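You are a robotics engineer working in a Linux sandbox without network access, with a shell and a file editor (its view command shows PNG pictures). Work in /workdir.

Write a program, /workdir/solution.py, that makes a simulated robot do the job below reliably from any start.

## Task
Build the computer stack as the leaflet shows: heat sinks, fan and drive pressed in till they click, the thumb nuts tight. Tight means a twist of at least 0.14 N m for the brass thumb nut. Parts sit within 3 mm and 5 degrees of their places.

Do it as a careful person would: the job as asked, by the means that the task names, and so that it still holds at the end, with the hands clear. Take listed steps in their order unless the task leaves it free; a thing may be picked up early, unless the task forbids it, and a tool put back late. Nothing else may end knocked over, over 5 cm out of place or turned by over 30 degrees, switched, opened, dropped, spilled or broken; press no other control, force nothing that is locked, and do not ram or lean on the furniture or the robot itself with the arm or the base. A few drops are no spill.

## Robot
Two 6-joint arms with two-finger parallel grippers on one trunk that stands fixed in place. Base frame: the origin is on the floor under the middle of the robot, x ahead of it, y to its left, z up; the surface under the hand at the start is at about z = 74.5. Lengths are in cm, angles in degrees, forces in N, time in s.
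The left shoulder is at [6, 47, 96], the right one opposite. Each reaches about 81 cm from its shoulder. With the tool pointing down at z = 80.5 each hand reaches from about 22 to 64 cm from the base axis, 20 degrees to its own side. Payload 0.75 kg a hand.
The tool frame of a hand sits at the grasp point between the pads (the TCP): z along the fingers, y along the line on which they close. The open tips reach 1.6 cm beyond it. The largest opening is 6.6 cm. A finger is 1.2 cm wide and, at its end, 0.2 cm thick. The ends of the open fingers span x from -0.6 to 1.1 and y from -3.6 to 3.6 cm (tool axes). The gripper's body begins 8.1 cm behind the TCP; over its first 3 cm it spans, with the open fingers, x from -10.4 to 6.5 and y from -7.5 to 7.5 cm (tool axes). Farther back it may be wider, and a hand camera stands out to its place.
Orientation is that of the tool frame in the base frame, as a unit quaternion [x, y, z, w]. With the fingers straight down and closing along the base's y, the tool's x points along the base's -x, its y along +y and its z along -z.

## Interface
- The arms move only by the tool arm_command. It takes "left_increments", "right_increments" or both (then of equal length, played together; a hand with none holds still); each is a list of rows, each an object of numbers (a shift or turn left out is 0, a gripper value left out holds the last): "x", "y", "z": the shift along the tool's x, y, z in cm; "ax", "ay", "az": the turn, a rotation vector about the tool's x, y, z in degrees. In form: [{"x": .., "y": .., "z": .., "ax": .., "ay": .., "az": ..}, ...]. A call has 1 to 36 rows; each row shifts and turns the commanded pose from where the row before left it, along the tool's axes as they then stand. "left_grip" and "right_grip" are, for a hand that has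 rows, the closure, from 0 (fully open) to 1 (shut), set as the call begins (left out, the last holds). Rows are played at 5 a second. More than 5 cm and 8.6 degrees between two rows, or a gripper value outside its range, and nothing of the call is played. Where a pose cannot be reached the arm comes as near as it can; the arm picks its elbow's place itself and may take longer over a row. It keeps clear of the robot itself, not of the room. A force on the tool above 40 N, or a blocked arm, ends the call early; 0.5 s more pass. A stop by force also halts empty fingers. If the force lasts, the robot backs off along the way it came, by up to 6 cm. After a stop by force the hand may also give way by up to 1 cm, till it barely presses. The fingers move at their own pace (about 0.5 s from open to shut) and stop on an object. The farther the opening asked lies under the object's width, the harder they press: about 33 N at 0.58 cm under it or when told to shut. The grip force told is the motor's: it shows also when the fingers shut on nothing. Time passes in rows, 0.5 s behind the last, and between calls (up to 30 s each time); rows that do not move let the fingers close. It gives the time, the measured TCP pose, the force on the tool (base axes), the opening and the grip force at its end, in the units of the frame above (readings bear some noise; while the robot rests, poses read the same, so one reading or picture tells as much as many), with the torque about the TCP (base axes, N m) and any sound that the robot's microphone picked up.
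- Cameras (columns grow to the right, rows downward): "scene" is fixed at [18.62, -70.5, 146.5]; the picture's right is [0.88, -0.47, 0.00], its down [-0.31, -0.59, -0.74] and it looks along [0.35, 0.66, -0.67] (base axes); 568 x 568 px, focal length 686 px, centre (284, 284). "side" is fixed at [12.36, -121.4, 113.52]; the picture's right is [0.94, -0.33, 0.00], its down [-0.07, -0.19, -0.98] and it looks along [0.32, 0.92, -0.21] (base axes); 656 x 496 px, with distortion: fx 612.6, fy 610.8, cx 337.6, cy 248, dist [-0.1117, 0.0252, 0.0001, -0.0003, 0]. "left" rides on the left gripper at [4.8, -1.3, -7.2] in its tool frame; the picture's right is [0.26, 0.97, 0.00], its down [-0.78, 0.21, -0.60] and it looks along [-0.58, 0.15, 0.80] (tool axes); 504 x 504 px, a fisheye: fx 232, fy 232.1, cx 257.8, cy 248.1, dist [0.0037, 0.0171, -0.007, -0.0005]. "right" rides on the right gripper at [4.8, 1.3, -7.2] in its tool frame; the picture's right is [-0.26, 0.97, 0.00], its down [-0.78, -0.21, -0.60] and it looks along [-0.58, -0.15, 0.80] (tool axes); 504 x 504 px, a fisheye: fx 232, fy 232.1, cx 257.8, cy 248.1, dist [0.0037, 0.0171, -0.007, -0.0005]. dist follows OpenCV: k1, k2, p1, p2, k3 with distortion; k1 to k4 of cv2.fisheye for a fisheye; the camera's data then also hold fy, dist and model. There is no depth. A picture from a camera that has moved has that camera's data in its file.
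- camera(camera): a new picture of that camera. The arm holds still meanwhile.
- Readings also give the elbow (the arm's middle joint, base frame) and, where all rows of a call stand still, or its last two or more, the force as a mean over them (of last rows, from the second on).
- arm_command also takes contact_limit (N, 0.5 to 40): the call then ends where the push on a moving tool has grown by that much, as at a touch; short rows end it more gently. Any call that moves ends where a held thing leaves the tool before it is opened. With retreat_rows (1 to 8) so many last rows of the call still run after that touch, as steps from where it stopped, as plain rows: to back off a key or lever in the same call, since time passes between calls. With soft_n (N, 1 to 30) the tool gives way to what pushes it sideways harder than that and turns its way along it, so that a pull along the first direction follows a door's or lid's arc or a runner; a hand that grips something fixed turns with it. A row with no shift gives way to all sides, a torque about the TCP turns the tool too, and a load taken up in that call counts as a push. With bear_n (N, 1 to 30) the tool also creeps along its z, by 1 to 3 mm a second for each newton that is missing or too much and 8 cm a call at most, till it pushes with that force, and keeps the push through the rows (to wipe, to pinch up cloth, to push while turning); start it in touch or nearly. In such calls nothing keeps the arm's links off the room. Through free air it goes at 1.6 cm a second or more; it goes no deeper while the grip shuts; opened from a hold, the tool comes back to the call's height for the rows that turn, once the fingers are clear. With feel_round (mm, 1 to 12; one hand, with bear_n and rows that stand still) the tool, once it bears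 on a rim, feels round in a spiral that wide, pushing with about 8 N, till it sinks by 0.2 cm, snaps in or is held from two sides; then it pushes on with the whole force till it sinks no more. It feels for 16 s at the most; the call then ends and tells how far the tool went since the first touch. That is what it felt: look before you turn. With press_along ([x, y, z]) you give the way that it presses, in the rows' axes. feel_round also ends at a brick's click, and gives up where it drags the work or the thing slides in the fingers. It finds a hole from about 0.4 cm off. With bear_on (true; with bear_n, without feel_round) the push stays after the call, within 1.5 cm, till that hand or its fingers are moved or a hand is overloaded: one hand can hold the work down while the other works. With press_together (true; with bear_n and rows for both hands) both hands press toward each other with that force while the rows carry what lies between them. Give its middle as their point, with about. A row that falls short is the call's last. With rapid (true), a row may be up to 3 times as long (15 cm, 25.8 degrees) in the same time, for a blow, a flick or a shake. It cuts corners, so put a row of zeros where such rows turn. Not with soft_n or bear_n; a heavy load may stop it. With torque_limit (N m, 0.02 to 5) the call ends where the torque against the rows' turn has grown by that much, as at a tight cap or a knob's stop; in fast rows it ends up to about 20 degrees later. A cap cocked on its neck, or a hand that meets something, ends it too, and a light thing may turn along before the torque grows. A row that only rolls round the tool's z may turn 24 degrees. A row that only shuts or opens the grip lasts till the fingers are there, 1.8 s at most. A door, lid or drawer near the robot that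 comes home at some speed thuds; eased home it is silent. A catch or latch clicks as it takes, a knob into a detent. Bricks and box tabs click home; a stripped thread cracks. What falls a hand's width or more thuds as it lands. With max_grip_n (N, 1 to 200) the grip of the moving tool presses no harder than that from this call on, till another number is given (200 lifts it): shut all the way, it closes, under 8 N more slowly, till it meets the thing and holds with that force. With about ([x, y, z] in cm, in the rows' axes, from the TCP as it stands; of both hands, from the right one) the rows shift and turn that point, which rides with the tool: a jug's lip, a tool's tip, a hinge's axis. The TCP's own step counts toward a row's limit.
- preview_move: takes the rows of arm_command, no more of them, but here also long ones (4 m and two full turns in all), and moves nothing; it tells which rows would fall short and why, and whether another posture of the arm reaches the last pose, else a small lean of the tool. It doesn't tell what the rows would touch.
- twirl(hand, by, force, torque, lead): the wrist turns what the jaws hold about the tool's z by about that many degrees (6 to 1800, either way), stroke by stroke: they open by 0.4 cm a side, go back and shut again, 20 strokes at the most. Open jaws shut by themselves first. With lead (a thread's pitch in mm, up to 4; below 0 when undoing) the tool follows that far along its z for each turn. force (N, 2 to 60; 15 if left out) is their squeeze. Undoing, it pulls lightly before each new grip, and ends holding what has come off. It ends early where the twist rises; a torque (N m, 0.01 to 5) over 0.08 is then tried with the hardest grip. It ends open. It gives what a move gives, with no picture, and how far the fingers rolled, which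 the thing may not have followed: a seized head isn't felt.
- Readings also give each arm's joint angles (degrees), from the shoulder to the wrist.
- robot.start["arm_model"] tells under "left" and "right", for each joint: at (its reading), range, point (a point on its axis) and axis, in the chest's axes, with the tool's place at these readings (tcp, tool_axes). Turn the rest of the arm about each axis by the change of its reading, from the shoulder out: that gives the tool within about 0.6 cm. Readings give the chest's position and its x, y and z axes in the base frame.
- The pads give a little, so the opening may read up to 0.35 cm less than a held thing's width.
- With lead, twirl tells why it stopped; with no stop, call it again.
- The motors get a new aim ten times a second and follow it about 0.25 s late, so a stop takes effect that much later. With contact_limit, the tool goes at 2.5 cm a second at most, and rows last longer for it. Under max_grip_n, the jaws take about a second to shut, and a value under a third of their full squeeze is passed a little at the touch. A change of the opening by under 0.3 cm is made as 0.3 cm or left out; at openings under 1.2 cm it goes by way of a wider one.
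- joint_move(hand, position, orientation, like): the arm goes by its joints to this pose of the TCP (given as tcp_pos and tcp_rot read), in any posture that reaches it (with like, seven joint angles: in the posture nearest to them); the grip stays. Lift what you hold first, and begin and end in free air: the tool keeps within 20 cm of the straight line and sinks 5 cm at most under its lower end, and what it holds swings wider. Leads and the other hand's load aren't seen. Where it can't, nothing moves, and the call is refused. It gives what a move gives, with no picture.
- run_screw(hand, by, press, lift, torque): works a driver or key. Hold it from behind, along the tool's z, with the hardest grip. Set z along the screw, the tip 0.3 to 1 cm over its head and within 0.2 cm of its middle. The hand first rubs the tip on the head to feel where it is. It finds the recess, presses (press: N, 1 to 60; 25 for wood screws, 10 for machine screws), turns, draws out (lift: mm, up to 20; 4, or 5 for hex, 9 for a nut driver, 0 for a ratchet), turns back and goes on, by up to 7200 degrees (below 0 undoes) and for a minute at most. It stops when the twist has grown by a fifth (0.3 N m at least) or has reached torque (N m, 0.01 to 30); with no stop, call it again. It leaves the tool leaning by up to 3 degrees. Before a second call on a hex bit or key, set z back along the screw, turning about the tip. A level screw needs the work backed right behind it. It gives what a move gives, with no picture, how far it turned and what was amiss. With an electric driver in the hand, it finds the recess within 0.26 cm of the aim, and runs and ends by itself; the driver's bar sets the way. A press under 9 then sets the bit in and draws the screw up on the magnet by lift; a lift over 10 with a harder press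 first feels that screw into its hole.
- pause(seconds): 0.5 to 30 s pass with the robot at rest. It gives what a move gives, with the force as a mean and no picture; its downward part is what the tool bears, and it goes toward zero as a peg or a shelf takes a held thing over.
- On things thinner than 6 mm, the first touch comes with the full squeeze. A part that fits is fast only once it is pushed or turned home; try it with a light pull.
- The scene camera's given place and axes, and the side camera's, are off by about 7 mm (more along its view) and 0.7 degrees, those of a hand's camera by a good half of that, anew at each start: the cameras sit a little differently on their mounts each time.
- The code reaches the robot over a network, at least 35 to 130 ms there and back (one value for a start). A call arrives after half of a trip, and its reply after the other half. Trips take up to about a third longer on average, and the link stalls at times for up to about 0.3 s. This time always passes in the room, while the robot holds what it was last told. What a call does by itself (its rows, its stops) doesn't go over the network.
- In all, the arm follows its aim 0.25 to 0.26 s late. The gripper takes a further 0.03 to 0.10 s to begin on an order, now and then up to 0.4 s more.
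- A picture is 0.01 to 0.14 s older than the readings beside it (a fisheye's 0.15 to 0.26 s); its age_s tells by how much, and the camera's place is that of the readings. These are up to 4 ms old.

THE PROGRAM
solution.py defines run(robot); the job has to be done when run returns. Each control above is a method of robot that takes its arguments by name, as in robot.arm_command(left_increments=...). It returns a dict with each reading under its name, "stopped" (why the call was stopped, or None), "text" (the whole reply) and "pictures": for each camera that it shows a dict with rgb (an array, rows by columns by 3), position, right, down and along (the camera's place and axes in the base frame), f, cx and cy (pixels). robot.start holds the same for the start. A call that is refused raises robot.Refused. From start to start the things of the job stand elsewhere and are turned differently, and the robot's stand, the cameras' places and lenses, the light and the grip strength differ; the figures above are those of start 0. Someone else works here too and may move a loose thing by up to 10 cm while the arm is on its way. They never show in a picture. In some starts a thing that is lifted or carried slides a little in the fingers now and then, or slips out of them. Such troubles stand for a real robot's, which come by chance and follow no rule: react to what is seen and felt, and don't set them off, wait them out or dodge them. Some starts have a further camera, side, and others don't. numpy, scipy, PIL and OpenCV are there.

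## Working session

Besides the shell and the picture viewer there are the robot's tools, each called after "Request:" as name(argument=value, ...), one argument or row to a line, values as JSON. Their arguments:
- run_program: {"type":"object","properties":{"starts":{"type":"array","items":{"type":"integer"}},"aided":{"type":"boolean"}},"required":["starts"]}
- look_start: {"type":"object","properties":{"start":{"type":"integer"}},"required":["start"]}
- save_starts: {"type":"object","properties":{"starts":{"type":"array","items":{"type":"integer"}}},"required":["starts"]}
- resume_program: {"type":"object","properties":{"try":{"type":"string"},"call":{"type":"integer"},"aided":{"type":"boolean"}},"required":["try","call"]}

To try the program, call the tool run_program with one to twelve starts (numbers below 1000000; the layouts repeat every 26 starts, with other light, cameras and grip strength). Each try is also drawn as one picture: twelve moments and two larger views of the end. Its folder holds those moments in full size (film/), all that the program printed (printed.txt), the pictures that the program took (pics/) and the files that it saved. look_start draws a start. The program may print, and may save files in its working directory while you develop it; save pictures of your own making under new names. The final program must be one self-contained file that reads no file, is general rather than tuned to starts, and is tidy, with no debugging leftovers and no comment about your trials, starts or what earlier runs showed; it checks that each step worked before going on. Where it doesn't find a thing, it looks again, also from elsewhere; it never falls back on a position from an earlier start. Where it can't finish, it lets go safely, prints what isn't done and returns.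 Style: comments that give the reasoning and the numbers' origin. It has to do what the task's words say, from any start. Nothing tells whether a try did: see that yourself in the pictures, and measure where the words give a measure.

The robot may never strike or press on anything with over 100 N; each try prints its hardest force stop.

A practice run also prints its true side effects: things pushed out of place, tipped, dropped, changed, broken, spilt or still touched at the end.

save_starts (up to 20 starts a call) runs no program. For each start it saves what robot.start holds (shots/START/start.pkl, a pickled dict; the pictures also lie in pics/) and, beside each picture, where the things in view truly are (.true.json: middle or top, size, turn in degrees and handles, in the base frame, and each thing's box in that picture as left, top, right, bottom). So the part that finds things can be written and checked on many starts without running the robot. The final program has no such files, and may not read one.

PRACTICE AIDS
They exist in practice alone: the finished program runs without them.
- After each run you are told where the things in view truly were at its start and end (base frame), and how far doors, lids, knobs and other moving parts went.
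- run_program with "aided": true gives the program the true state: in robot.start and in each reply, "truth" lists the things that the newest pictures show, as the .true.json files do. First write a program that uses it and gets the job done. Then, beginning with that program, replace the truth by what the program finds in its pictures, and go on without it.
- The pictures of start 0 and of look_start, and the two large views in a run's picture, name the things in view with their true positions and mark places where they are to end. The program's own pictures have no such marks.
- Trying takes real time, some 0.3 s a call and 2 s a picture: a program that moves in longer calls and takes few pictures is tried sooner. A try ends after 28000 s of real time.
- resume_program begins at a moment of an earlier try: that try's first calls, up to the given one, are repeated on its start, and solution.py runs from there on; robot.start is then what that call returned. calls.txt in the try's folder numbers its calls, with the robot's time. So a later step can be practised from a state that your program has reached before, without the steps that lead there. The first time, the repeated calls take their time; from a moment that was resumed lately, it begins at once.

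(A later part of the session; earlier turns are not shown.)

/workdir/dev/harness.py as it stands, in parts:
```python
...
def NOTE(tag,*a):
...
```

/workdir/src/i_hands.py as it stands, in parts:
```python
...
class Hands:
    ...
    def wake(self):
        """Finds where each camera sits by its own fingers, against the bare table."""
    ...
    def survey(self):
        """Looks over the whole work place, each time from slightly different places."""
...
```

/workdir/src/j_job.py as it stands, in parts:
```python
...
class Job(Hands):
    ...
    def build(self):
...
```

```bash
cd /workdir; cat src/h_plan.py src/i_hands.py
```

```text
# ---------------------------------------------------------------------------
# Planning: grasps, free places and ways that touch nothing
# ---------------------------------------------------------------------------

# The left arm builds, because the boards wait on its side. With the fingers straight down
# it can work, and hover over the posts, up to this distance from its shoulder.
UPRIGHT_REACH = 57.0

# How high above a part's underside the fingers' ends take it. They stay above the sockets'
# rims (0.5 and 0.4 cm) and reach 0.5 cm below the long boards.
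GRIP_HEIGHT = {MAIN: 0.95, ADDON: -0.5, PANEL: -0.45, FAN: 0.62, DRIVE: 0.62, LARGE_SINK: 0.85,
               SMALL_SINK: 0.75, LONG_SPACER: 1.9, SHORT_SPACER: 1.2, NUT: 0.5}
PLAY = 1.2   # how much wider than a thing the fingers open round it


def hand_points(opening):
    """Points on the fingers and on the gripper's body, in the tool's axes."""
    depth, along, across = np.meshgrid([0, 0.3, 0.6, 1, 1.5, 2, 2.6, 3.3, 4, 4.8, 5.6, 6.5],
                                       np.linspace(0, 1, 8), np.linspace(0, 1, 4))
    finger = np.stack([-0.12 - 0.365 * depth + along * (0.97 + 0.565 * depth),
                       opening / 2 + 0.1 * depth + across * (0.24 + 0.33 * depth),
                       TIP - depth], -1).reshape(-1, 3)
    body = np.stack(np.meshgrid(np.linspace(-10.4, 6.5, 12), np.linspace(-7.5, 7.5, 11),
                                [-8.1, -12, -16]), -1).reshape(-1, 3)
    outside = (body[:, 2] > -9) | (np.abs(body[:, 0] + 1.95) > 8)
    return np.vstack([finger, finger * (1, -1, 1), body[outside]])


def load_points(load):
    """Points on a held thing, in the tool's axes."""
    if load is None:
        return np.zeros((0, 3))
    shares = np.stack(np.meshgrid(*[np.linspace(-0.5, 0.5, 9)] * 2, [0, 1]), -1).reshape(-1, 3)
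    return apply(load.pose, shares * load.kind.size)


class Obstacles:
    """The height of everything on the table, widened by a near, a fair and a good margin."""

    MARGINS, COSTS = (0.25, 0.5, 1.25), (40, 4, 1.5)

    def __init__(self, scene, but=None, also=None):
        self.heights = scene.floor.heights.copy()
        if but is not None and not but.on_table:
            # What a thing rests on, the rack or the peg plate, isn't in the way of its grasp.
            under = raise_heights(np.zeros_like(self.heights), but.model, but.pose) > 0
            self.heights[grown(under, 2.5 / CELL) & (self.heights < 2)] = 0
        for thing in scene.map.things + [also]:
            if thing not in (but, None):
                raise_heights(self.heights, thing.model, thing.pose)
        self.layers = np.dstack([cv2.dilate(self.heights, disc(margin / CELL))
                                 for margin in self.MARGINS])

    def cost(self, tool, points):
        points = apply(tool, points)
        depths = (at_cells(self.layers, points) + TABLE - points[:, 2:]).max(0)
        return np.clip(depths / 0.3 + 0.3, 0, 1) @ self.COSTS

    def safe_height(self, tool, points):
        """The TCP's height at which the points pass 1 cm over everything."""
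        points = apply(tool, points)
        return tool[2, 3] + 1.0 + (at_cells(self.layers, points)[:, 2] + TABLE - points[:, 2]).max()

    def room(self):
        """For each cell, the distance to the nearest obstacle."""
        return cv2.distanceTransform((self.heights == 0).astype(np.uint8), cv2.DIST_L2, 5) * CELL


class Option:
    """A pose for an arm's tool, the width between its fingers there, and its cost."""

    def __init__(self, arm, tool, width, cost):
        self.arm, self.tool, self.width, self.cost = arm, tool, width, cost

    @property
    def opening(self):
        return min(self.width + PLAY, FULL_OPENING)


def best_option(options, obstacles, limit=30):
    """The cheapest option, with the costs of its clearance and its posture; or None."""
    best = None
    for option in sorted(options, key=lambda option: option.cost):
        if option.cost >= limit:
            break
        if option.arm.reaches(option.tool):
            option.cost += obstacles.cost(option.tool, hand_points(option.opening))
            if option.cost < limit:
                option.cost += option.arm.strain(option.tool)
            if option.cost < limit:
                best, limit = option, option.cost
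    return best


def pinch(stance, yaw, lean=0.0, side=0.0):
    """The tool's pose with the middle between the fingers' ends at a stance's origin."""
    rotation = tool_rotation(yaw, lean, side)
    # A leaning pad meets an upright side a little behind its end.
    return stance @ pose(rotation, -rotation @ (PAD_X, 0, TIP) + (
        about_z(yaw) @ (0.3 * np.sin(lean * DEG), 0, 0)))


def grasps(thing, arms):
    """The ways to take a thing. Upright ones of the building arm are the cheapest."""
    kind, builder = thing.kind, arms[0]
    stance = thing.pose @ shift(z=GRIP_HEIGHT[kind])
    if kind is MAIN:
        # The board lies too flat for its edges, so it is taken by its middle port.
        for yaw, lean, side in product((0, 180), range(-32, 33, 8), range(-20, 21, 5)):
            tool = pinch(stance @ shift(-0.85, -2.1), yaw, lean, side)
            yield Option(builder, tool, 1.4, (abs(lean) + 2 * abs(side)) / 8
                         + angle_between(tool[:3, 2], -UP) / 20)
    elif kind in BOARDS:
        for yaw, lean, side in product((0, 180), range(-16, 17, 4), (0, -2.5, 2.5, -5, 5)):
            yield Option(builder, pinch(stance, yaw, lean, side), kind.size[1],
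                         (abs(lean) + 3 * abs(side)) / 4)
    elif thing.lying:
        # Taken with the camera's side up and set down with it low, a tube comes to stand.
        stance = pose(about_z(heading(thing.pose[:3, 2])), thing.middle - 0.15 * UP)
        for arm, yaw, lean in product(arms, (0, 180), (-35, -30, 55, 60)):
            yield Option(arm, pinch(stance, yaw, lean), kind.size[0], (lean > 0) + lean / 100)
    else:
        for arm, yaw, lean in product(arms, range(0, 360, 15), (0, -10, *range(8, 50, 6))):
            askew = abs(wrap(yaw, 90)) if kind.period else 0
            width = np.abs(about_z(yaw)[:2, 1]) @ kind.size[:2] if kind.period else kind.size[0]
            lowest = 0.25 + 0.5 * np.sin(abs(lean) * DEG)
            tool = pinch(stance @ shift(z=max(lowest - GRIP_HEIGHT[kind], 0)), yaw, lean)
            direct = arm is builder and lean == askew == 0
            if direct and kind is NUT:
                # The wrist is to spin it, so it is taken near the wrist's axis.
                tool = tool @ shift(PAD_X - 0.08)
            if askew < 40 and (kind is not DRIVE or askew < 20):
                yield Option(arm, tool, width, 6 * (not direct) + abs(lean) / 10 + askew / 4)


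def resting_places(arm, builder, obstacles, keep_out):
    """Ways to set the held thing upright on free table that the building arm reaches well."""
    load, room = arm.load, obstacles.room()
    room = np.minimum(room, cv2.distanceTransform((~keep_out).astype(np.uint8), cv2.DIST_L2, 5)
                      * CELL + 1.5) - length(load.kind.size[:2]) / 2
    spots, room = GRID[::8, ::8].reshape(-1, 2), room[::8, ::8].ravel()
    reach = np.linalg.norm(spots - builder.shoulder[:2], axis=1)
    usable = (room > 1.2) & (reach > 28) & (reach < UPRIGHT_REACH - 1)
    for spot, spare in zip(spots[usable], room[usable]):
        cost = length(spot - arm.tool[:2, 3]) / 15 + 1.5 * max(3.5 - spare, 0)
        for yaw in range(0, 360, 30):
            where = pose(about_z(yaw), (*spot, TABLE))
            yield Option(arm, where @ inverse(load.pose), arm.opening, cost)


def seats(arm, frame, place):
    """The tool's poses that put the held part at its place, one for each turn that fits."""
    load = arm.load
    for yaw in range(0, 360, load.kind.period or 15):
        tool = frame.pose @ pose(about_z(yaw), place) @ inverse(load.pose)
        # The camera should hang over the frame's middle, from where it sees most of it.
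        aside = angle_between(tool[:3, 0] * (1, 1, 0), (frame.middle - tool[:3, 3]) * (1, 1, 0))
        option = Option(arm, tool, arm.opening - 0.3, aside / 60 * (load.kind not in BOARDS))
        option.seat = pose(about_z(yaw), place)
        yield option


def presses(arm, frame, top):
    """The tool's poses with the shut fingers' ends on a point of the frame."""
    for yaw in range(0, 360, 15):
        option = Option(arm, pinch(frame.pose @ shift(*top), yaw), -PLAY, 0)
        option.cost = angle_between(option.tool[:3, 0], arm.tool[:3, 0]) / 60
        yield option


def out_of_reach(where, builder):
    """How far the farthest post of a frame at this pose lies beyond the upright reach."""
    posts = apply(where, [(x, y, 0) for x, y in POSTS])
    return np.linalg.norm(posts[:, :2] - builder.shoulder[:2], axis=1).max() - UPRIGHT_REACH


def pulled(where, post, way):
    """The frame's pose after a post has been pulled some way.

    Friction acts some 7 cm from the frame's middle, so it swings in behind the post.
    """
    for step in np.tile(way / 5, (5, 1)):
        lever = where[:3, :3] @ (*post, 0)
        spin = turn(np.cross(lever, step) / (7.0 ** 2 + lever @ lever))
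        where = pose(spin @ where[:3, :3], where[:3, 3] + lever + step - spin @ lever)
    return where


def trail(where, post, way, builder):
    """The poses, 1 cm apart, of a frame that is pulled until it is within reach; or None."""
    poses = [where]
    while out_of_reach(poses[-1], builder) > -0.8:
        if len(poses) > 26:
            return None
        poses.append(pulled(poses[-1], post, way))
    return poses


def plan_pull(scene, frame, builder):
    """The best pull: its grasp, its shift, the table that it sweeps and the parts there."""
    obstacles, plans = Obstacles(scene, but=frame), []
    others = [(thing, raise_heights(np.zeros_like(obstacles.heights), thing.model, thing.pose) > 0)
              for thing in scene.map.things if thing is not frame]
    plate = np.array([(-7.5, -4.2, 0), (7.5, -4.2, 0), (7.5, 4.2, 0), (-7.5, 4.2, 0)])
    for post in POSTS:
        rest = Thing(FRAME, Model(), frame.pose)
        rest.model.solids = frame.model.solids[(frame.model.solids[:, :2] != post).any(1)]
        # The post is taken low, so that the pull can't tip the frame.
        stance = frame.pose @ shift(*post, PLATE_TOP + 1.1)
        grasp = best_option([Option(builder, pinch(stance, yaw, lean), 0.55, lean / 8)
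                             for yaw in range(0, 360, 15) for lean in range(0, 36, 5)],
                            Obstacles(scene, but=frame, also=rest))
        inward = heading(builder.shoulder - frame.middle)
        for swerve in range(-70, 71, 10) if grasp else ():
            way = about_z(inward + swerve)[:, 0]
            poses = trail(frame.pose, post, way, builder)
            if poses is None:
                continue
            swept = np.zeros(obstacles.heights.shape, np.uint8)
            for gone, where in enumerate(poses):
                margin = min(0.3 * gone, 1.5)
                fill_hull(swept, cells(apply(where, plate + np.sign(plate) * margin)))
            swept = swept > 0
            parts = [thing for thing, footprint in others if (footprint & swept).any()]
            fixed = np.count_nonzero(scene.floor.heights[swept]) * CELL ** 2
            cost = grasp.cost + len(poses) / 2 + 10 * fixed + sum(
                {MAIN: 15, ADDON: 500, PANEL: 500}.get(thing.kind, 6) for thing in parts)
            plans.append((cost, grasp, way * (len(poses) - 1), swept, parts))
    return min(plans, key=lambda plan: plan[0])[1:] if plans else None
# ---------------------------------------------------------------------------
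# Looking, taking and setting down
# ---------------------------------------------------------------------------

# Places of the TCP from which the cameras see all of the work place past the fingers:
# x, y and the lean. At 21.5 cm over the table a picture covers 28 x 55 cm.
LOOKOUTS = {"left": [(35, 10, 0), (35, 37, 0), (45, 34, 0), (55, 36, 10), (55, 12, 16), (44, 10, 0)],
            "right": [(35, -8, 0), (35, -26, 0), (45, -22, 0), (55, -25, 14), (53, -8, 18)]}
LOOKOUT_HEIGHT = 96.0
PARKING = {"left": (24, 44, 100), "right": (24, -38, 100)}


class Trouble(Exception):
    """A step didn't work out, and may be tried again."""


class Hands:
    """The two arms, working one at a time in the scene."""

    def __init__(self, robot):
        self.link = Link(robot)
        self.arms = [Arm(self.link, hand) for hand in ("left", "right")]
        self.builder, self.active = self.arms[0], None
        self.scene = Scene(self.arms)
        self.rounds = 0

    def wake(self):
        """Finds where each camera sits by its own fingers, against the bare table."""
        for arm in self.arms:
            arm.synchronise()
            self.park(arm)
        for arm in self.arms[::-1]:
            self.take_turn(arm)
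            for x, y, lean in LOOKOUTS[arm.hand]:
                self.travel(arm, pose(tool_rotation(0, lean), (x, y, LOOKOUT_HEIGHT)))
                fit = Fit(Picture(self.link.shot(arm.hand)), finger_model(arm.opening),
                          inverse(arm.mount), spread(0.45, 0.3)).search()
                NOTE("track", "fingers", fit, True)  #DEV
                if fit.support > 0.6:
                    arm.mount = inverse(fit.pose)
                    break

    def park(self, arm):
        self.travel(arm, pose(DOWN, PARKING[arm.hand]))

    def take_turn(self, arm):
        if self.active not in (arm, None):
            self.park(self.active)
        self.active = arm

    def look(self, arm):
        return View(arm, self.link.shot(arm.hand))

    def survey(self):
        """Looks over the whole work place, each time from slightly different places."""
        aside = about_z(137 * self.rounds) @ (3.0 * (self.rounds > 0), 0, 0)
        self.rounds += 1
        views = []
        for arm in sorted(self.arms, key=lambda arm: arm is not self.active):
            self.take_turn(arm)
            for x, y, lean in LOOKOUTS[arm.hand]:
                place = np.minimum((x, y, LOOKOUT_HEIGHT) + aside, (55, 99, 99))
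                self.travel(arm, pose(tool_rotation(0, lean), place), FULL_OPENING)
                views.append(self.look(arm))
        self.scene.take_in(views)

    def find(self, kind):
        """A loose thing of this kind, the one that the building arm reaches best."""
        for _ in range(4):
            things = [thing for thing in self.scene.all_of(kind) if thing.misses < 2]
            if things:
                return min(things, key=lambda thing: 30 * (thing.misses + thing.setbacks)
                           + length(thing.middle - self.builder.shoulder))
            self.survey()
        raise Trouble(f"no {kind.name} can be seen")

    def travel(self, arm, target, opening=None):
        """Goes up as far as needed, across and down. A load is carried low."""
        start = arm.tool
        if self.scene.floor is None:
            height = LOOKOUT_HEIGHT - 1
        else:
            obstacles = Obstacles(self.scene)
            points = np.vstack([hand_points(arm.opening), hand_points(opening or arm.opening),
                                load_points(arm.load)])
            height = max(obstacles.safe_height(arm.forward(joints)[0], points) for _, joints
                         in arm.path(arm.joints, arm.within_reach(target), 1.5))
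            # A thing that has gone missing may stand anywhere.
            lost = max([thing.kind.size[2] for thing in self.scene.map.things if thing.misses] + [0])
            height = max(height, TABLE + lost + 0.5 + (points @ -start[2, :3]).max())
        stops = [at_height(where, height) for where in (start, target)
                 if where[2, 3] < height - 0.2]
        if opening and opening > arm.opening and start[2, 3] < height - 0.2:
            self.go(arm, stops.pop(0))
        self.go(arm, *stops, target, opening=opening)

    def go(self, arm, *targets, **how):
        """A move that must neither be stopped nor lose the load."""
        done = arm.move(*targets, **how)
        if arm.load and arm.opening < arm.load.width - 0.5:
            name, arm.load = arm.load.kind.name, None
            self.recover(arm)
            raise Trouble(f"the {name} slipped out of the fingers")
        if not done:
            self.recover(arm)
            raise Trouble("the arm was stopped")

    def recover(self, arm):
        """Rises straight up after a stop, and looks at what lies below."""
        arm.guess_command()
        arm.move(shift(z=max(88 - arm.tool[2, 3], 1)) @ arm.tool, learn=0)
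        arm.synchronise()
        if not arm.load:
            arm.grip(FULL_OPENING)
            self.scene.update(self.look(arm), search=True)

    def settle(self, arm, target, tolerance):
        """Comes down to a target in free air until the tool stands closely over it."""
        corners = np.vstack([(PAD_X, 0, TIP), load_points(arm.load)])
        for tries, above in enumerate((0.3, 0, 0, 0, 0)):
            self.go(arm, shift(z=above) @ target, step=1.0, learn=0.6)
            misses = apply(arm.tool, corners) - apply(target, corners)
            if not above and np.linalg.norm(misses[:, :2], axis=1).max() < tolerance:
                break
        NOTE("settle", tries, np.linalg.norm(misses[:, :2], axis=1).max(), misses[0])  #DEV

    def pick(self, thing):
        """Takes a thing, after a close look, and lifts it clear. Returns the arm that holds it."""
        scene, seen_from = self.scene, None
        for _ in range(4):
            grasp = best_option(grasps(thing, self.arms), Obstacles(scene, but=thing))
            if grasp is None:
                thing.setbacks += 1
                raise Trouble(f"the {thing.kind.name} can't be reached")
            arm = grasp.arm
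            if seen_from is not None and arm is self.active and angle_between(
                    seen_from[:3, 0], grasp.tool[:3, 0]) < 20:
                break
            self.take_turn(arm)
            hover = Obstacles(scene).safe_height(grasp.tool, hand_points(FULL_OPENING))
            seen_from = at_height(grasp.tool, max(hover, grasp.tool[2, 3] + 3))
            self.travel(arm, seen_from, FULL_OPENING)
            if not scene.confirm(self.look(arm), thing):
                raise Trouble(f"the {thing.kind.name} isn't where it was")
        NOTE("grasp", arm.hand, thing.kind.name, thing.middle, grasp.cost, angle_between(grasp.tool[:3, 2], -UP))  #DEV
        top = thing.kind.size[2] - GRIP_HEIGHT[thing.kind]
        if thing.kind in (ADDON, PANEL):
            self.settle(arm, shift(z=0.4 + BOARD - GRIP_HEIGHT[thing.kind]) @ grasp.tool, 0.1)
        else:
            self.go(arm, at_height(grasp.tool, arm.tool[2, 3]), opening=grasp.opening, learn=0.6)
            self.go(arm, shift(z=top + 0.4) @ grasp.tool, step=1.5, learn=0.6)
        self.go(arm, grasp.tool, step=0.6, learn=0)
        if arm.tool[2, 3] - grasp.tool[2, 3] > 0.3:
            self.recover(arm)
            raise Trouble(f"the fingers didn't get down round the {thing.kind.name}")
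        before = arm.tool
        arm.grip(0)
        NOTE("closed", arm.opening, grasp.width, to_twist(inverse(before) @ arm.tool))  #DEV
        if not 0.5 * grasp.width < arm.opening < grasp.width + 0.5:
            arm.grip(grasp.opening)
            thing.setbacks += 1
            self.recover(arm)
            raise Trouble(f"the fingers missed the {thing.kind.name}")
        scene.map.remove(thing)
        arm.load = Load(thing, inverse(arm.tool) @ thing.pose, arm.opening)
        self.go(arm, shift(z=2.5) @ grasp.tool, step=1.2, learn=0)
        arm.load.inspect(self.look(arm))
        return arm

    def release(self, arm, opening, rise):
        """Takes the load off the arm's springs, opens the fingers and rises."""
        arm.move(arm.tool, learn=0)
        load, arm.load = arm.load, None
        where = arm.tool
        arm.grip(min(opening, FULL_OPENING))
        arm.move(shift(z=rise) @ where, step=1.5, learn=0)
        return load and where @ load.pose

    def set_down(self, arm, keep_out=None):
        """Stands the held thing on free table where the building arm can take it."""
        scene, load = self.scene, arm.load
        keep_out = np.zeros(GRID.shape[:2], bool) if keep_out is None else keep_out
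        obstacles = Obstacles(scene)
        spot = best_option(resting_places(arm, self.builder, obstacles, keep_out), obstacles, 60)
        if spot is None:
            raise Trouble(f"there is no room to set the {load.kind.name} down")
        place = spot.tool @ load.pose
        self.travel(arm, shift(z=2.0) @ spot.tool)
        load.inspect(self.look(arm))
        tool = pose(swing((spot.tool @ load.pose)[:3, 2], UP)) @ spot.tool
        tool[:3, 3] += place[:3, 3] - (tool @ load.pose)[:3, 3]
        self.go(arm, shift(z=0.6) @ tool, step=1.0, learn=0.6)
        self.go(arm, shift(z=-0.05) @ tool, step=0.3, learn=0)
        where = self.release(arm, spot.opening, 3.5)
        thing = Thing(load.kind, load.model, pose(about_z(heading(where[:3, 0])),
                                                  (*where[:2, 3], TABLE)), True)
        scene.map.add(thing, spread([0.4, 0.4, 0.02], [0.2, 0.2, 6]))
```

```bash
cd /workdir; cat src/j_job.py; cat dev/harness.py dev/core.py dev/ed.py; cat solution.py
```

```text
# ---------------------------------------------------------------------------
# The job
# ---------------------------------------------------------------------------

# The leaflet's steps: the part, its place in the frame's axes, and the height at which its
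# underside meets the pins, the socket's rim or the post that guides it there.
ON_MAIN, ON_ADDON = MAIN_LEVEL + BOARD, ADDON_LEVEL + BOARD
STEPS = ([(MAIN, (0, 0, MAIN_LEVEL), MAIN_LEVEL + 0.5),
          (LARGE_SINK, (-1.0, 1.0, ON_MAIN + 0.1), ON_MAIN + 0.5),
          (SMALL_SINK, (3.2, 0.2, ON_MAIN + 0.1), ON_MAIN + 0.5)]
         + [(LONG_SPACER, (x, y, PLATE_TOP), POST_TOP) for x, y in POSTS]
         + [(ADDON, (0, 0, ADDON_LEVEL), POST_TOP),
            (FAN, (-2.3, 0, ON_ADDON), ON_ADDON + 0.4),
            (DRIVE, (2.7, 0, ON_ADDON), ON_ADDON + 0.4)]
         + [(SHORT_SPACER, (x, y, ON_ADDON), POST_TOP) for x, y in POSTS]
         + [(PANEL, (0, 0, PANEL_LEVEL), POST_TOP)]
         + [(NUT, (x, y, PANEL_LEVEL + 0.3), POST_TOP) for x, y in POSTS])
SNAPPING = (LARGE_SINK, SMALL_SINK, FAN, DRIVE)
OVER_POSTS = POST_TOP + 1.3
ROLL_RANGE = 160   # degrees either way, 15 short of the last joint's stops


class Job(Hands):
    """Builds the stack step by step."""

    def __init__(self, robot):
        super().__init__(robot)
        self.built = []

    def note_built(self, index):
        kind, place, _ = STEPS[index]
        self.built.append(index)
        self.scene.models[FRAME].include(kind.model, *place)
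        self.scene.loose[kind] -= 1

    def draw_frame_near(self):
        """Pulls the frame by a post until the building arm reaches all posts upright."""
        arm, scene = self.builder, self.scene
        for _ in range(14):
            frame = self.find(FRAME)
            if out_of_reach(frame.pose, arm) <= 0.5:
                return
            plan = plan_pull(scene, frame, arm)
            if plan is None:
                raise Trouble("the frame can't be reached")
            grasp, way, swept, parts = plan
            NOTE("pull", way, [part.kind.name for part in parts], grasp.cost, out_of_reach(frame.pose, arm))  #DEV
            if parts:
                self.set_down(self.pick(parts[0]), grown(swept, 1.0 / CELL))
                continue
            self.take_turn(arm)
            hold = inverse(frame.pose) @ grasp.tool
            self.travel(arm, at_height(grasp.tool, TABLE + POST_TOP + TIP + 1.5), grasp.opening)
            if not scene.confirm(self.look(arm), frame):
                continue
            tool = frame.pose @ hold
            self.go(arm, at_height(tool, TABLE + POST_TOP + TIP + 0.5), step=1.0, learn=0.6)
            self.go(arm, tool, step=1.5, learn=0)
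            arm.grip(0)
            before = arm.tool
            if arm.opening > 0.15:
                arm.move(shift(*way * min(1, 9 / length(way))) @ tool, step=0.7, learn=0)
            gone = arm.tool[:3, 3] - before[:3, 3]
            self.release(arm, grasp.opening, POST_TOP)
            frame.pose = pulled(frame.pose, (hold @ (PAD_X, 0, TIP, 1))[:2], gone * (1, 1, 0))
            scene.map.loosen(frame, spread([0.8, 0.8, 0], [0, 0, 7]))
            self.view_frame(frame)
        raise Trouble("the frame didn't come within reach")

    def view_frame(self, frame):
        """Looks at the whole frame with open fingers."""
        arm = self.builder
        yaw = heading(frame.middle - arm.shoulder)
        self.travel(arm, pose(tool_rotation(yaw), frame.pose[:3, 3] + about_z(yaw) @ (2, 0, 13)),
                    FULL_OPENING)
        self.scene.confirm(self.look(arm), frame)

    def touched(self, frame):
        """The frame stands loose, so each touch may have shifted it a little."""
        self.scene.map.loosen(frame, spread([0.12, 0.12, 0], [0, 0, 0.8]))

    def fetch(self, kind):
        """Gets a part into the building hand, by way of the table where need be."""
        for _ in range(4):
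            arm = self.pick(self.find(kind))
            if arm is self.builder and arm.load.sits_well:
                return
            self.set_down(arm)
        raise Trouble(f"the {kind.name} couldn't be taken upright")

    def sight(self, frame, seat):
        """Looks at the frame and the held part, and returns the tool's pose with that seated."""
        arm, view = self.builder, self.look(self.builder)
        self.scene.update(view, reach=24)
        if frame.misses or frame not in self.scene.map.things:
            raise Trouble("the frame isn't where it was")
        if not (arm.load.inspect(view) and arm.load.sits_well):
            raise Trouble(f"the {arm.load.kind.name} has slid in the fingers")
        return frame.pose @ seat @ inverse(arm.load.pose)

    def insert(self, frame, place, entry):
        """Lowers the held part into its place, and returns the tool's pose there."""
        arm, kind = self.builder, self.builder.load.kind
        option = best_option(seats(arm, frame, place), Obstacles(self.scene), 200)
        if option is None:
            raise Trouble(f"the {kind.name} can't be brought to its place as it is held")
        NOTE("seat", kind.name, option.cost)  #DEV
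        above, depth = shift(z=OVER_POSTS - place[2]), entry - place[2]
        lookout = above @ option.tool
        if kind in BOARDS:
            # A board hides what is under it, so the frame is looked at from beside it.
            lookout = min((shift(*side * lookout[:3, 1] * (1, 1, 0)) @ lookout
                           for side in (-11, 11)), key=lambda where: length(arm.wrist(where)))
        self.travel(arm, lookout)
        tool = self.sight(frame, option.seat)
        if kind is NUT:
            # It goes on with the wrist wound back, so that the first stroke is a long one.
            spin = pose(about_z(ROLL_RANGE - arm.posture(tool)[5] / DEG))
            option.seat = option.seat @ spin
            tool = frame.pose @ option.seat @ inverse(arm.load.pose)
        if kind in BOARDS or entry < POST_TOP:
            self.go(arm, above @ tool, step=2.5)
        for attempt in range(7):
            if attempt or kind not in SPACERS:
                self.go(arm, shift(z=depth + 1.0) @ tool, step=1.5, learn=0.3 * (not attempt))
                tool = self.sight(frame, option.seat)
            # After two misses the aim circles round, in case the pictures mislead.
            aim = shift(*about_z(137 * attempt) @ (0.03 * attempt * (attempt > 1), 0, 0)) @ tool
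            self.settle(arm, shift(z=depth + 0.25) @ aim, 0.07)
            if self.lower(aim, depth):
                return aim
            self.touched(frame)
        self.go(arm, shift(z=depth + 1.0) @ tool, step=1.5, learn=0)
        raise Trouble(f"the {kind.name} doesn't go into its place")

    def lower(self, tool, depth):
        """Goes down in stages, as long as the part follows. Returns whether it is down."""
        arm = self.builder
        # The tool ends up to 0.15 cm from its aim; a part that sits on a post's tip or on a
        # rim holds it at least 0.35 cm higher. A nut stops at the start of the thread.
        stages = [(depth - 0.9, 0.28), (depth - 1.6, 0.5), (0.05, 0.5)] if depth > 2 else [
            (0, 0.5 if arm.load.kind in (NUT, PANEL) else 0.3)]
        for height, allowed in stages:
            self.go(arm, shift(z=height) @ tool, step=0.35 if height > depth - 1 else 0.9,
                    push=5 * (not height), learn=0)
            NOTE("gap", arm.load.kind.name, arm.tool[2, 3] - tool[2, 3] - height, allowed)  #DEV
            if arm.tool[2, 3] - tool[2, 3] > height + allowed:
                return False
        return True

    def press_home(self, frame, top):
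        """Presses on a part's top with the shut fingers, ever harder, until it snaps."""
        arm, snaps = self.builder, self.link.snaps
        option = best_option(presses(arm, frame, top), Obstacles(self.scene), 200)
        self.go(arm, at_height(option.tool, arm.tool[2, 3]), opening=0)
        self.go(arm, shift(z=0.6) @ option.tool, step=1.5, learn=0.6)
        for push in (10, 18, 25, 31, 36):
            done = arm.move(option.tool, step=0.3, push=push, learn=0)
            NOTE("gap", "press", arm.tool[2, 3] - option.tool[2, 3], push)  #DEV
            if self.link.snaps > snaps or not done:
                break
        if not done:
            self.recover(arm)
        self.go(arm, at_height(option.tool, TABLE + OVER_POSTS + TIP + 0.7), step=1.5, learn=0)
        return self.link.snaps > snaps

    def centre_on(self, nut):
        """Brings the open fingers' axis onto a nut on its post. Returns the nut's pose."""
        arm, view = self.builder, self.look(self.builder)
        fit = Fit(view.picture, NUT.model, inverse(view.camera) @ nut,
                  spread([0.2, 0.2, 0.08], 0.5)).search()
        NOTE("check", "nut", fit)  #DEV
        if fit.support > 0.35:
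            nut = at_height(pose(place=(view.camera @ fit.pose)[:3, 3]), nut[2, 3])
        # The fingers' ends stay midway between the panel and the nut's top.
        tool = pose(tool_rotation(heading(arm.tool[:3, 0]) + 180), nut[:3, 3])
        tool = at_height(tool, TABLE + PANEL_LEVEL + 0.3 + 0.55 + TIP)
        for _ in range(3):
            if length((arm.tool - tool)[:3, 3] * (1, 1, 0.5)) < 0.12:
                break
            arm.move(tool, learn=0.3)
        return nut

    def screw_down(self, tool):
        """Turns the nut, stroke by stroke, until it is tight. Returns whether it got tight."""
        arm, nut = self.builder, shift(z=0.3) @ tool @ self.builder.load.pose
        arm.load = None
        for stroke in range(12):
            if stroke:
                arm.move(arm.tool, learn=0)
                arm.roll(arm.reading("joint angles")[-1] - ROLL_RANGE, 23, opening=2.9)
                nut = self.centre_on(at_height(nut, max(nut[2, 3] - 0.06, tool[2, 3] - 2.0)))
            before = arm.tool[:3, 3] - nut[:3, 3]  #DEV
            done = arm.roll(arm.reading("joint angles")[-1] + ROLL_RANGE, 20, opening=0,
                            feed=0.1, torque_limit=0.1)
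            NOTE("gap", "roll", nut[:3, 3], before, arm.tool[:3, 3] - nut[:3, 3], arm.reading("joint angles")[-1], arm.reading("wrist_torque")[2], arm.opening)  #DEV
            if not done:
                self.nut = nut  #DEV
                return True
        return False

    def fit_part(self, index):
        arm, (kind, place, entry) = self.builder, STEPS[index]
        self.fetch(kind)
        frame, snaps = self.find(FRAME), self.link.snaps
        tool = self.insert(frame, place, entry)
        self.touched(frame)
        if kind is NUT:
            self.screw_down(tool)
        self.release(arm, arm.opening + 1.0, TABLE + OVER_POSTS + TIP + 0.7 - arm.tool[2, 3])
        if kind in SNAPPING and self.link.snaps == snaps:
            self.press_home(frame, np.add(place, kind.size[2] * UP))
        arm.grip(FULL_OPENING)
        view = self.look(arm)
        self.scene.confirm(view, frame)
        check = Fit(view.picture, kind.model, inverse(view.camera) @ frame.pose @ shift(*place),
                    spread(0.15, 1.5), [(frame.model, inverse(view.camera) @ frame.pose)]).search()
        NOTE("check", kind.name, check)  #DEV
        self.note_built(index)

    def build(self):
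        self.wake()
        self.survey()
        for index in range(len(STEPS)):
            NOTE("step", self, index)  #DEV
            for _ in range(3):
                try:
                    if not self.builder.load:
                        self.draw_frame_near()
                    self.fit_part(index)
                    break
                except Trouble as trouble:
                    NOTE("trouble", str(trouble))  #DEV
                    for arm in self.arms:
                        if arm.load:
                            self.set_down(arm)
            else:
                print("not done:", STEPS[index][0].name)
                break
        self.park(self.active)


def run(robot):
    Job(robot).build()
# development harness: solution.py execs this; src is snapshotted at the start of each try
exec(open('/workdir/dev/core.py').read())
sys.path.insert(0,'/workdir/dev'); from rec import Rec
import traceback
os.makedirs('fits',exist_ok=True)
_log=open('notes.txt','w'); _S=dict(n=0,t=0,pic=-1,truth=None,job=None)
def _f(x):
    if isinstance(x,Fit): return 'sup %.2f exp %.0f sur %.0f'%(x.support,x.expected,x.surprise)
    if isinstance(x,float) or isinstance(x,np.floating): return '%.2f'%x
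    if isinstance(x,list) and x and isinstance(x[0],Fit): return '(%.2f %.2f)'%(x[0].support,x[1].support)
    if isinstance(x,np.ndarray) and x.shape==(6,): return str(x[:3])+str((x[3:]/DEG).round(1))
    return str(x)
def NOTE(tag,*a):
    if tag=='call':
        r=a[1]; _S['t']=r['time']; extra=[l for l in r['text'].split('\n') if not l.startswith(('left','right','chest','time','truth'))]
        if not(extra or r['stopped']): return
        a=(a[0],r['stopped'],' | '.join(extra)[:400])
    rec=_S['rec']; n=len(rec.log)-1
    if tag=='step':
        _states[n]=snapshot(a[0]); pickle.dump(_states,open('states.pkl','wb')); a=a[1:]
    if tag in('load','check') or (tag=='track' and (not a[2] or (a[0]=='frame' and a[1].pose[2,3]<24))):
        try: cv2.imwrite(f'fits/{n:04d}_{tag}_{a[0].replace(" ","")}.jpg',label(draw([a[1]],300,gain=1.3),f'{n} {tag} {a[0][:7]} {a[1].support:.2f}'))
        except Exception as e: pass
    if tag=='check': a=a+(a[1].twist,)
    line=f"{n} t{_S['t']:.0f} {tag} "+' '.join(_f(x) for x in a)
    _log.write(line+'\n'); _log.flush()
    if tag=='trouble': print(line)
_states={}
def snapshot(job):
    sc=job.scene
    return pickle.dumps(dict(arms=[{k:getattr(a,k) for k in('offsets','mount','command','bias','tint')} for a in job.arms],
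        things=[(t.kind.name,t.pose,t.on_table,t.misses,t.setbacks) for t in sc.map.things],cov=sc.map.covariance,floor=sc.floor.__dict__,
        built=getattr(job,'built',[]),active=job.active and job.active.hand,rounds=job.rounds))
def restore(rec,state=True):
    job=Job(rec); job.link.readings=rec.now
    if not state: return job
    S=pickle.load(open(f'/workdir/runs/{RESUME[0]}/states.pkl','rb')); st=pickle.loads(S[max(k for k in S if k<=RESUME[1]+1)]); sc=job.scene
    for a,d in zip(job.arms,st['arms']): a.__dict__.update(d)
    K={k.name:k for k in KINDS}
    for n,p,o,m,b in st['things']:
        t=Thing(K[n],sc.models[K[n]],p,o); t.misses,t.setbacks=m,b; sc.map.things.append(t)
    sc.map.covariance=st['cov']; sc.floor=Floor.__new__(Floor); sc.floor.__dict__.update(st['floor'])
    for i in st['built']: job.note_built(i)
    job.active={a.hand:a for a in job.arms}.get(st['active']); job.rounds=st['rounds']
    return job
_run=run
def run(robot):
    rec=_S['rec']=Rec(robot)
    if 'RESUME' in globals():
        old=pickle.load(open(f'/workdir/runs/{RESUME[0]}/log.pkl','rb'))[0][2]
        for p in old['pictures'].values(): p['rgb']=cv2.imdecode(p['rgb'],1)[...,::-1]
        rec.now=robot.start; rec.start=old; rec.log=[('start',{},old)]+[('skip',{},{})]*RESUME[1]
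    t0=time.time(); c0=time.process_time()
    try: (globals().get('experiment') or _run)(rec)
    except Exception: traceback.print_exc(file=sys.stdout)
    print('calls',len(rec.log),'sim %.0f real %.0f cpu %.0f'%(_S['t'],time.time()-t0,time.process_time()-c0))
    for e in rec.log:
        for p in e[2].get('pictures',{}).values():
            p['rgb']=cv2.imencode('.jpg',np.ascontiguousarray(p['rgb'][...,::-1]),[1,96,cv2.IMWRITE_JPEG_SAMPLING_FACTOR,cv2.IMWRITE_JPEG_SAMPLING_FACTOR_444])[1]
    rec.save()
# loads the src modules into one namespace for offline work
import os
os.environ['OMP_NUM_THREADS']=os.environ['OPENBLAS_NUM_THREADS']='1'
import glob,pickle,sys,json,time
sys.path.insert(0,'/workdir')
for _f in sorted(glob.glob('/workdir/src/*.py')): exec(compile(open(_f).read(),_f,'exec'),globals())
from mont import mont
np.set_printoptions(precision=2,suppress=True,linewidth=200)
def draw(fits,sc=3,box=None,pic=None,gain=1.0):
    pic=pic or fits[0].picture
    S=[f.sighting()[0] for f in fits]
    px=np.vstack([s.pixels for s in S]+[np.zeros((0,2))])
    if box is None:
        if len(px): box=np.r_[px.min(0)-12,px.max(0)+12]
        else: box=[0,0,504,504]
    x0,y0,x1,y1=[int(v) for v in box]
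    if sc>20: sc=sc/max(x1-x0,y1-y0)
    M=np.array([[sc,0,-(x0-.5)*sc-.5],[0,sc,-(y0-.5)*sc-.5]])
    rgb=255*(pic.rgb/255)**(1/gain)
    im=cv2.warpAffine(np.ascontiguousarray(rgb[...,::-1]).astype(np.uint8),M,(int((x1-x0)*sc),int((y1-y0)*sc)),flags=cv2.INTER_CUBIC)
    for s in S:
        if len(s.pixels)<1: continue
        o,st=s.match(1.5)
        for p,a,b in zip(s.pixels@M[:,:2].T+M[:,2],o,st):
            cv2.circle(im,(int(p[0]*8),int(p[1]*8)),8,(0,220,0) if abs(a)<.7 and b>5 else (0,0,255),-1,cv2.LINE_AA,3)
    return im
def label(im,t):
    cv2.putText(im,t,(3,14),0,.45,(0,0,0),3); cv2.putText(im,t,(3,14),0,.45,(0,255,255),1); return im
def tpose(t): return pose(about_z(t['yaw']),[t['centre'][0],t['centre'][1],t['foot_top_z'][0]])
def rpose(r,h): return pose(Rotation.from_quat(r[h+'_tcp_rot']).as_matrix(),r[h+'_tcp_pos'])
MR=np.array([[.2564,.9666,0],[-.7759,.2056,-.5964],[-.5764,.1531,.8027]]).T
def mount0(h):
    R=MR if h=='left' else np.diag([1,-1,1])@MR@np.diag([-1,1,1])
    return pose(Rotation.from_matrix(R).as_matrix(),[4.83,-1.28 if h=='left' else 1.28,-7.25])

from scipy.optimize import least_squares
class Replay:
    """stands in for the robot: gives the logged views lazily"""
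    def __init__(s,run):
        s.log=pickle.load(open(f'/workdir/runs/{run}/log.pkl','rb')); s.start=s.log[0][2]
        s.start['pictures']={h:s.shot(p) for h,p in s.start['pictures'].items()}
        s.link=Link(s); s.arms={h:Arm(s.link,h) for h in('left','right')}
        s.cams=[(n,list(e[2]['pictures'])[0]) for n,e in enumerate(s.log) if e[0]=='camera']
        for h,a in s.arms.items():
            n=[n for n,c in s.cams if c==h][:1]
            p=s.shot(s.log[n[0]][2]['pictures'][h]) if n and not run.startswith('012') else s.start['pictures'][h]
            f=Fit(Picture(p),finger_model(6.6),inverse(a.mount),spread(.45,.3)).search(); a.mount=inverse(f.pose); a.finger_support=f.support
        s.truth=list({(t['name'],tuple(t['centre'])):t for e in s.log[:60] for t in e[2].get('truth',[])}.values())
        s.high=[n for n,h in s.cams if h in s.arms and s.before(n)[h+'_tcp_pos'][2]>92]
    def shot(s,p): return dict(p,rgb=cv2.imdecode(p['rgb'],1)[...,::-1]) if p['rgb'].ndim<3 else p
    def before(s,n):
        while s.log[n][0]=='camera': n-=1
        return s.log[n][2]
    def view(s,n):
        s.link.readings=s.before(n); (h,p),=s.log[n][2]['pictures'].items()
        v=View(s.arms[h],s.shot(p)); v.truth=s.log[n][2].get('truth'); v.opening=s.arms[h].opening; return v
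    def survey(s): return [s.view(n) for n in (s.high[:6] if len(s.log)<200 else s.high[2:13])]
def grid(ims,cols,out='/workdir/v/a.png'):
    H=max(i.shape[0] for i in ims);W=max(i.shape[1] for i in ims)
    ims=[np.pad(i,((0,H-i.shape[0]),(0,W-i.shape[1]),(0,0))) for i in ims]
    while len(ims)%cols: ims.append(ims[0]*0)
    cv2.imwrite(out,np.vstack([np.hstack(ims[i:i+cols]) for i in range(0,len(ims),cols)]))
NAMES={'stack frame':'frame','vented top panel':'top panel','small fan':'fan','finned drive':'drive'}
def compare(things,truth):
    out=[];used=set();errs=[]
    for t in truth:
        n=NAMES.get(t['name'],t['name']); c=[x for x in things if x.kind.name==n]
        b=min(c,key=lambda x:length(x.middle-t['centre']),default=None)
        if b is None or length((b.middle-t['centre'])[:2])>2: out.append(f"MISSING {n} {t['centre']} tilt {t['tilt']}"); continue
        used.add(b); errs.append(b.middle-t['centre']); tilt=angle_between(b.pose[:3,2],UP)
        dy=wrap(heading(b.pose[:3,0])-t['yaw'],b.kind.period) if b.kind.period else 0
        if abs(dy)>5 or abs(tilt-t['tilt'])>3 or abs(errs[-1][2])>.25: out.append(f"OFF {n} yaw {dy:.0f} tilt {tilt:.0f}/{t['tilt']} dz {errs[-1][2]:.2f}")
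    out+=[f"EXTRA {x.kind.name} {x.middle.round(1)}" for x in things if x not in used and x.kind is not NUT]
    return f"nuts {sum(x.kind is NUT for x in things)} maxerr {np.abs(errs).max(0)} "+'; '.join(out)
def floor_im(sc,k=1):
    h=sc.floor.heights.copy(); im=np.dstack([(255-np.minimum(h*60,150)-h*3).astype(np.uint8)]*3); im[~sc.floor.station,0]//=2
    for t in sc.map.things:
        im[raise_heights(np.zeros_like(h),t.model,t.pose)>0]=(0,0,255) if t.kind is not NUT else (0,160,0)
    return np.ascontiguousarray(im.transpose(1,0,2)[::-1,::-1][40:,20:-40])
TRACE=[]
def NOTE(*a): TRACE.append(a)
def edit(name, *pairs):
    p=f'/workdir/src/{name}.py'; s=open(p).read()
    for a,b in pairs:
        assert s.count(a)==1,(name,a,s.count(a)); s=s.replace(a,b)
    open(p,'w').write(s)
def between(name,a,b,new):
    p=f'/workdir/src/{name}.py'; s=open(p).read(); i=s.index(a); j=s.index(b,i) if b else len(s)
    open(p,'w').write(s[:i]+new+s[j:])
RESUME=('013_start21',670)
exec(open('/workdir/dev/harness.py').read())
def experiment(rec):
    job=restore(rec,False); arm=job.builder
    for i in range(15): job.note_built(i)
    job.wake(); job.survey(); NOTE('step',job)
    def st():
        T=[arm.reading('wrist_torque')[2]]; r=job.link.readings
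        for _ in range(2): arm._play([{'x':0.}]); T.append(arm.reading('wrist_torque')[2])
        return f"q7 {arm.reading('joint angles')[6]} w{arm.opening} g{arm.reading('grasp_force')} Tz {T} {r['stopped'] or ''} {r.get('heard','')}"
    for i in (15,):
        kind,place,entry=STEPS[i]
        for _ in range(5):
            try:
                job.fetch(kind); frame=job.find(FRAME); tool=job.insert(frame,place,entry); break
            except Trouble as t:
                print(t)
                if arm.load: job.set_down(arm)
        print('tight',job.screw_down(tool),job.link.readings['text'][:300],st()); job.look(arm)
        arm.move(arm.tool,learn=0); arm.roll(arm.reading('joint angles')[-1]-160,23,opening=2.9); job.centre_on(job.nut); print('open',st()); arm.grip(0); print('shut',st())
        for j in range(14): arm.roll(8,3); print(' fine',st())
        job.release(arm,2.9,3); arm.grip(6.6); job.touched(frame); job.scene.confirm(job.look(arm),frame)
```

```bash
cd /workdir
cat > build.py <<'E'
# concatenates src/*.py into a self-contained program; usage: build.py [out]
import glob,sys,re
parts=[open('/workdir/src/doc.txt').read()]
for f in sorted(glob.glob('/workdir/src/*.py')):
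    parts.append(''.join(l for l in open(f) if not l.rstrip().endswith('#DEV')))
text=parts[0].rstrip()+'\n\n'+'\n\n\n'.join(p.strip('\n') for p in parts[1:])+'\n'
assert 'NOTE(' not in text
for n,l in enumerate(text.split('\n')):
    if len(l)>100: print('long line',n+1,l[:60])
compile(text,'solution.py','exec')
open(sys.argv[1] if len(sys.argv)>1 else '/workdir/solution.py','w').write(text); print(len(text.split('\n')),'lines')
E
cat > src/doc.txt <<'E'
"""Builds the computer stack as the leaflet shows it.

The hand cameras map the table. Edge models of the parts, fitted to the pictures,
give the parts' poses and at the same time the errors of the arms. The left arm
pulls the frame within its reach and builds; parts that lie too far off are first
set down nearer. Each part is measured in the fingers before it goes in.
"""
E
python3 build.py /tmp/sol.py; cat dev/rec.py; tail -3 runs/013_start*/printed.txt; grep -h twirl runs/014*/notes.txt | head -5
cat > solution.py <<'E'
exec(open('/workdir/dev/harness.py').read())
def experiment(rec):
    job=Job(rec); job.wake(); job.survey(); NOTE('step',job)
E
```

```text
long line 1713 LOOKOUTS = {"left": [(35, 10, 0), (35, 37, 0), (45, 34, 0), 
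long line 1794             lost = max([thing.kind.size[2] for thing in self
2135 lines
# recording proxy for development runs
import pickle
class Rec:
    def __init__(s,robot):
        s._r=robot; s.start=robot.start; s.Refused=robot.Refused; s.log=[('start',{},robot.start)]
    def __getattr__(s,name):
        f=getattr(s._r,name)
        def g(**kw):
            r=f(**kw); s.log.append((name,kw,r)); return r
        return g
    def save(s,name='log.pkl'): pickle.dump(s.log,open(name,'wb'))tail: option used in invalid context -- 3
```

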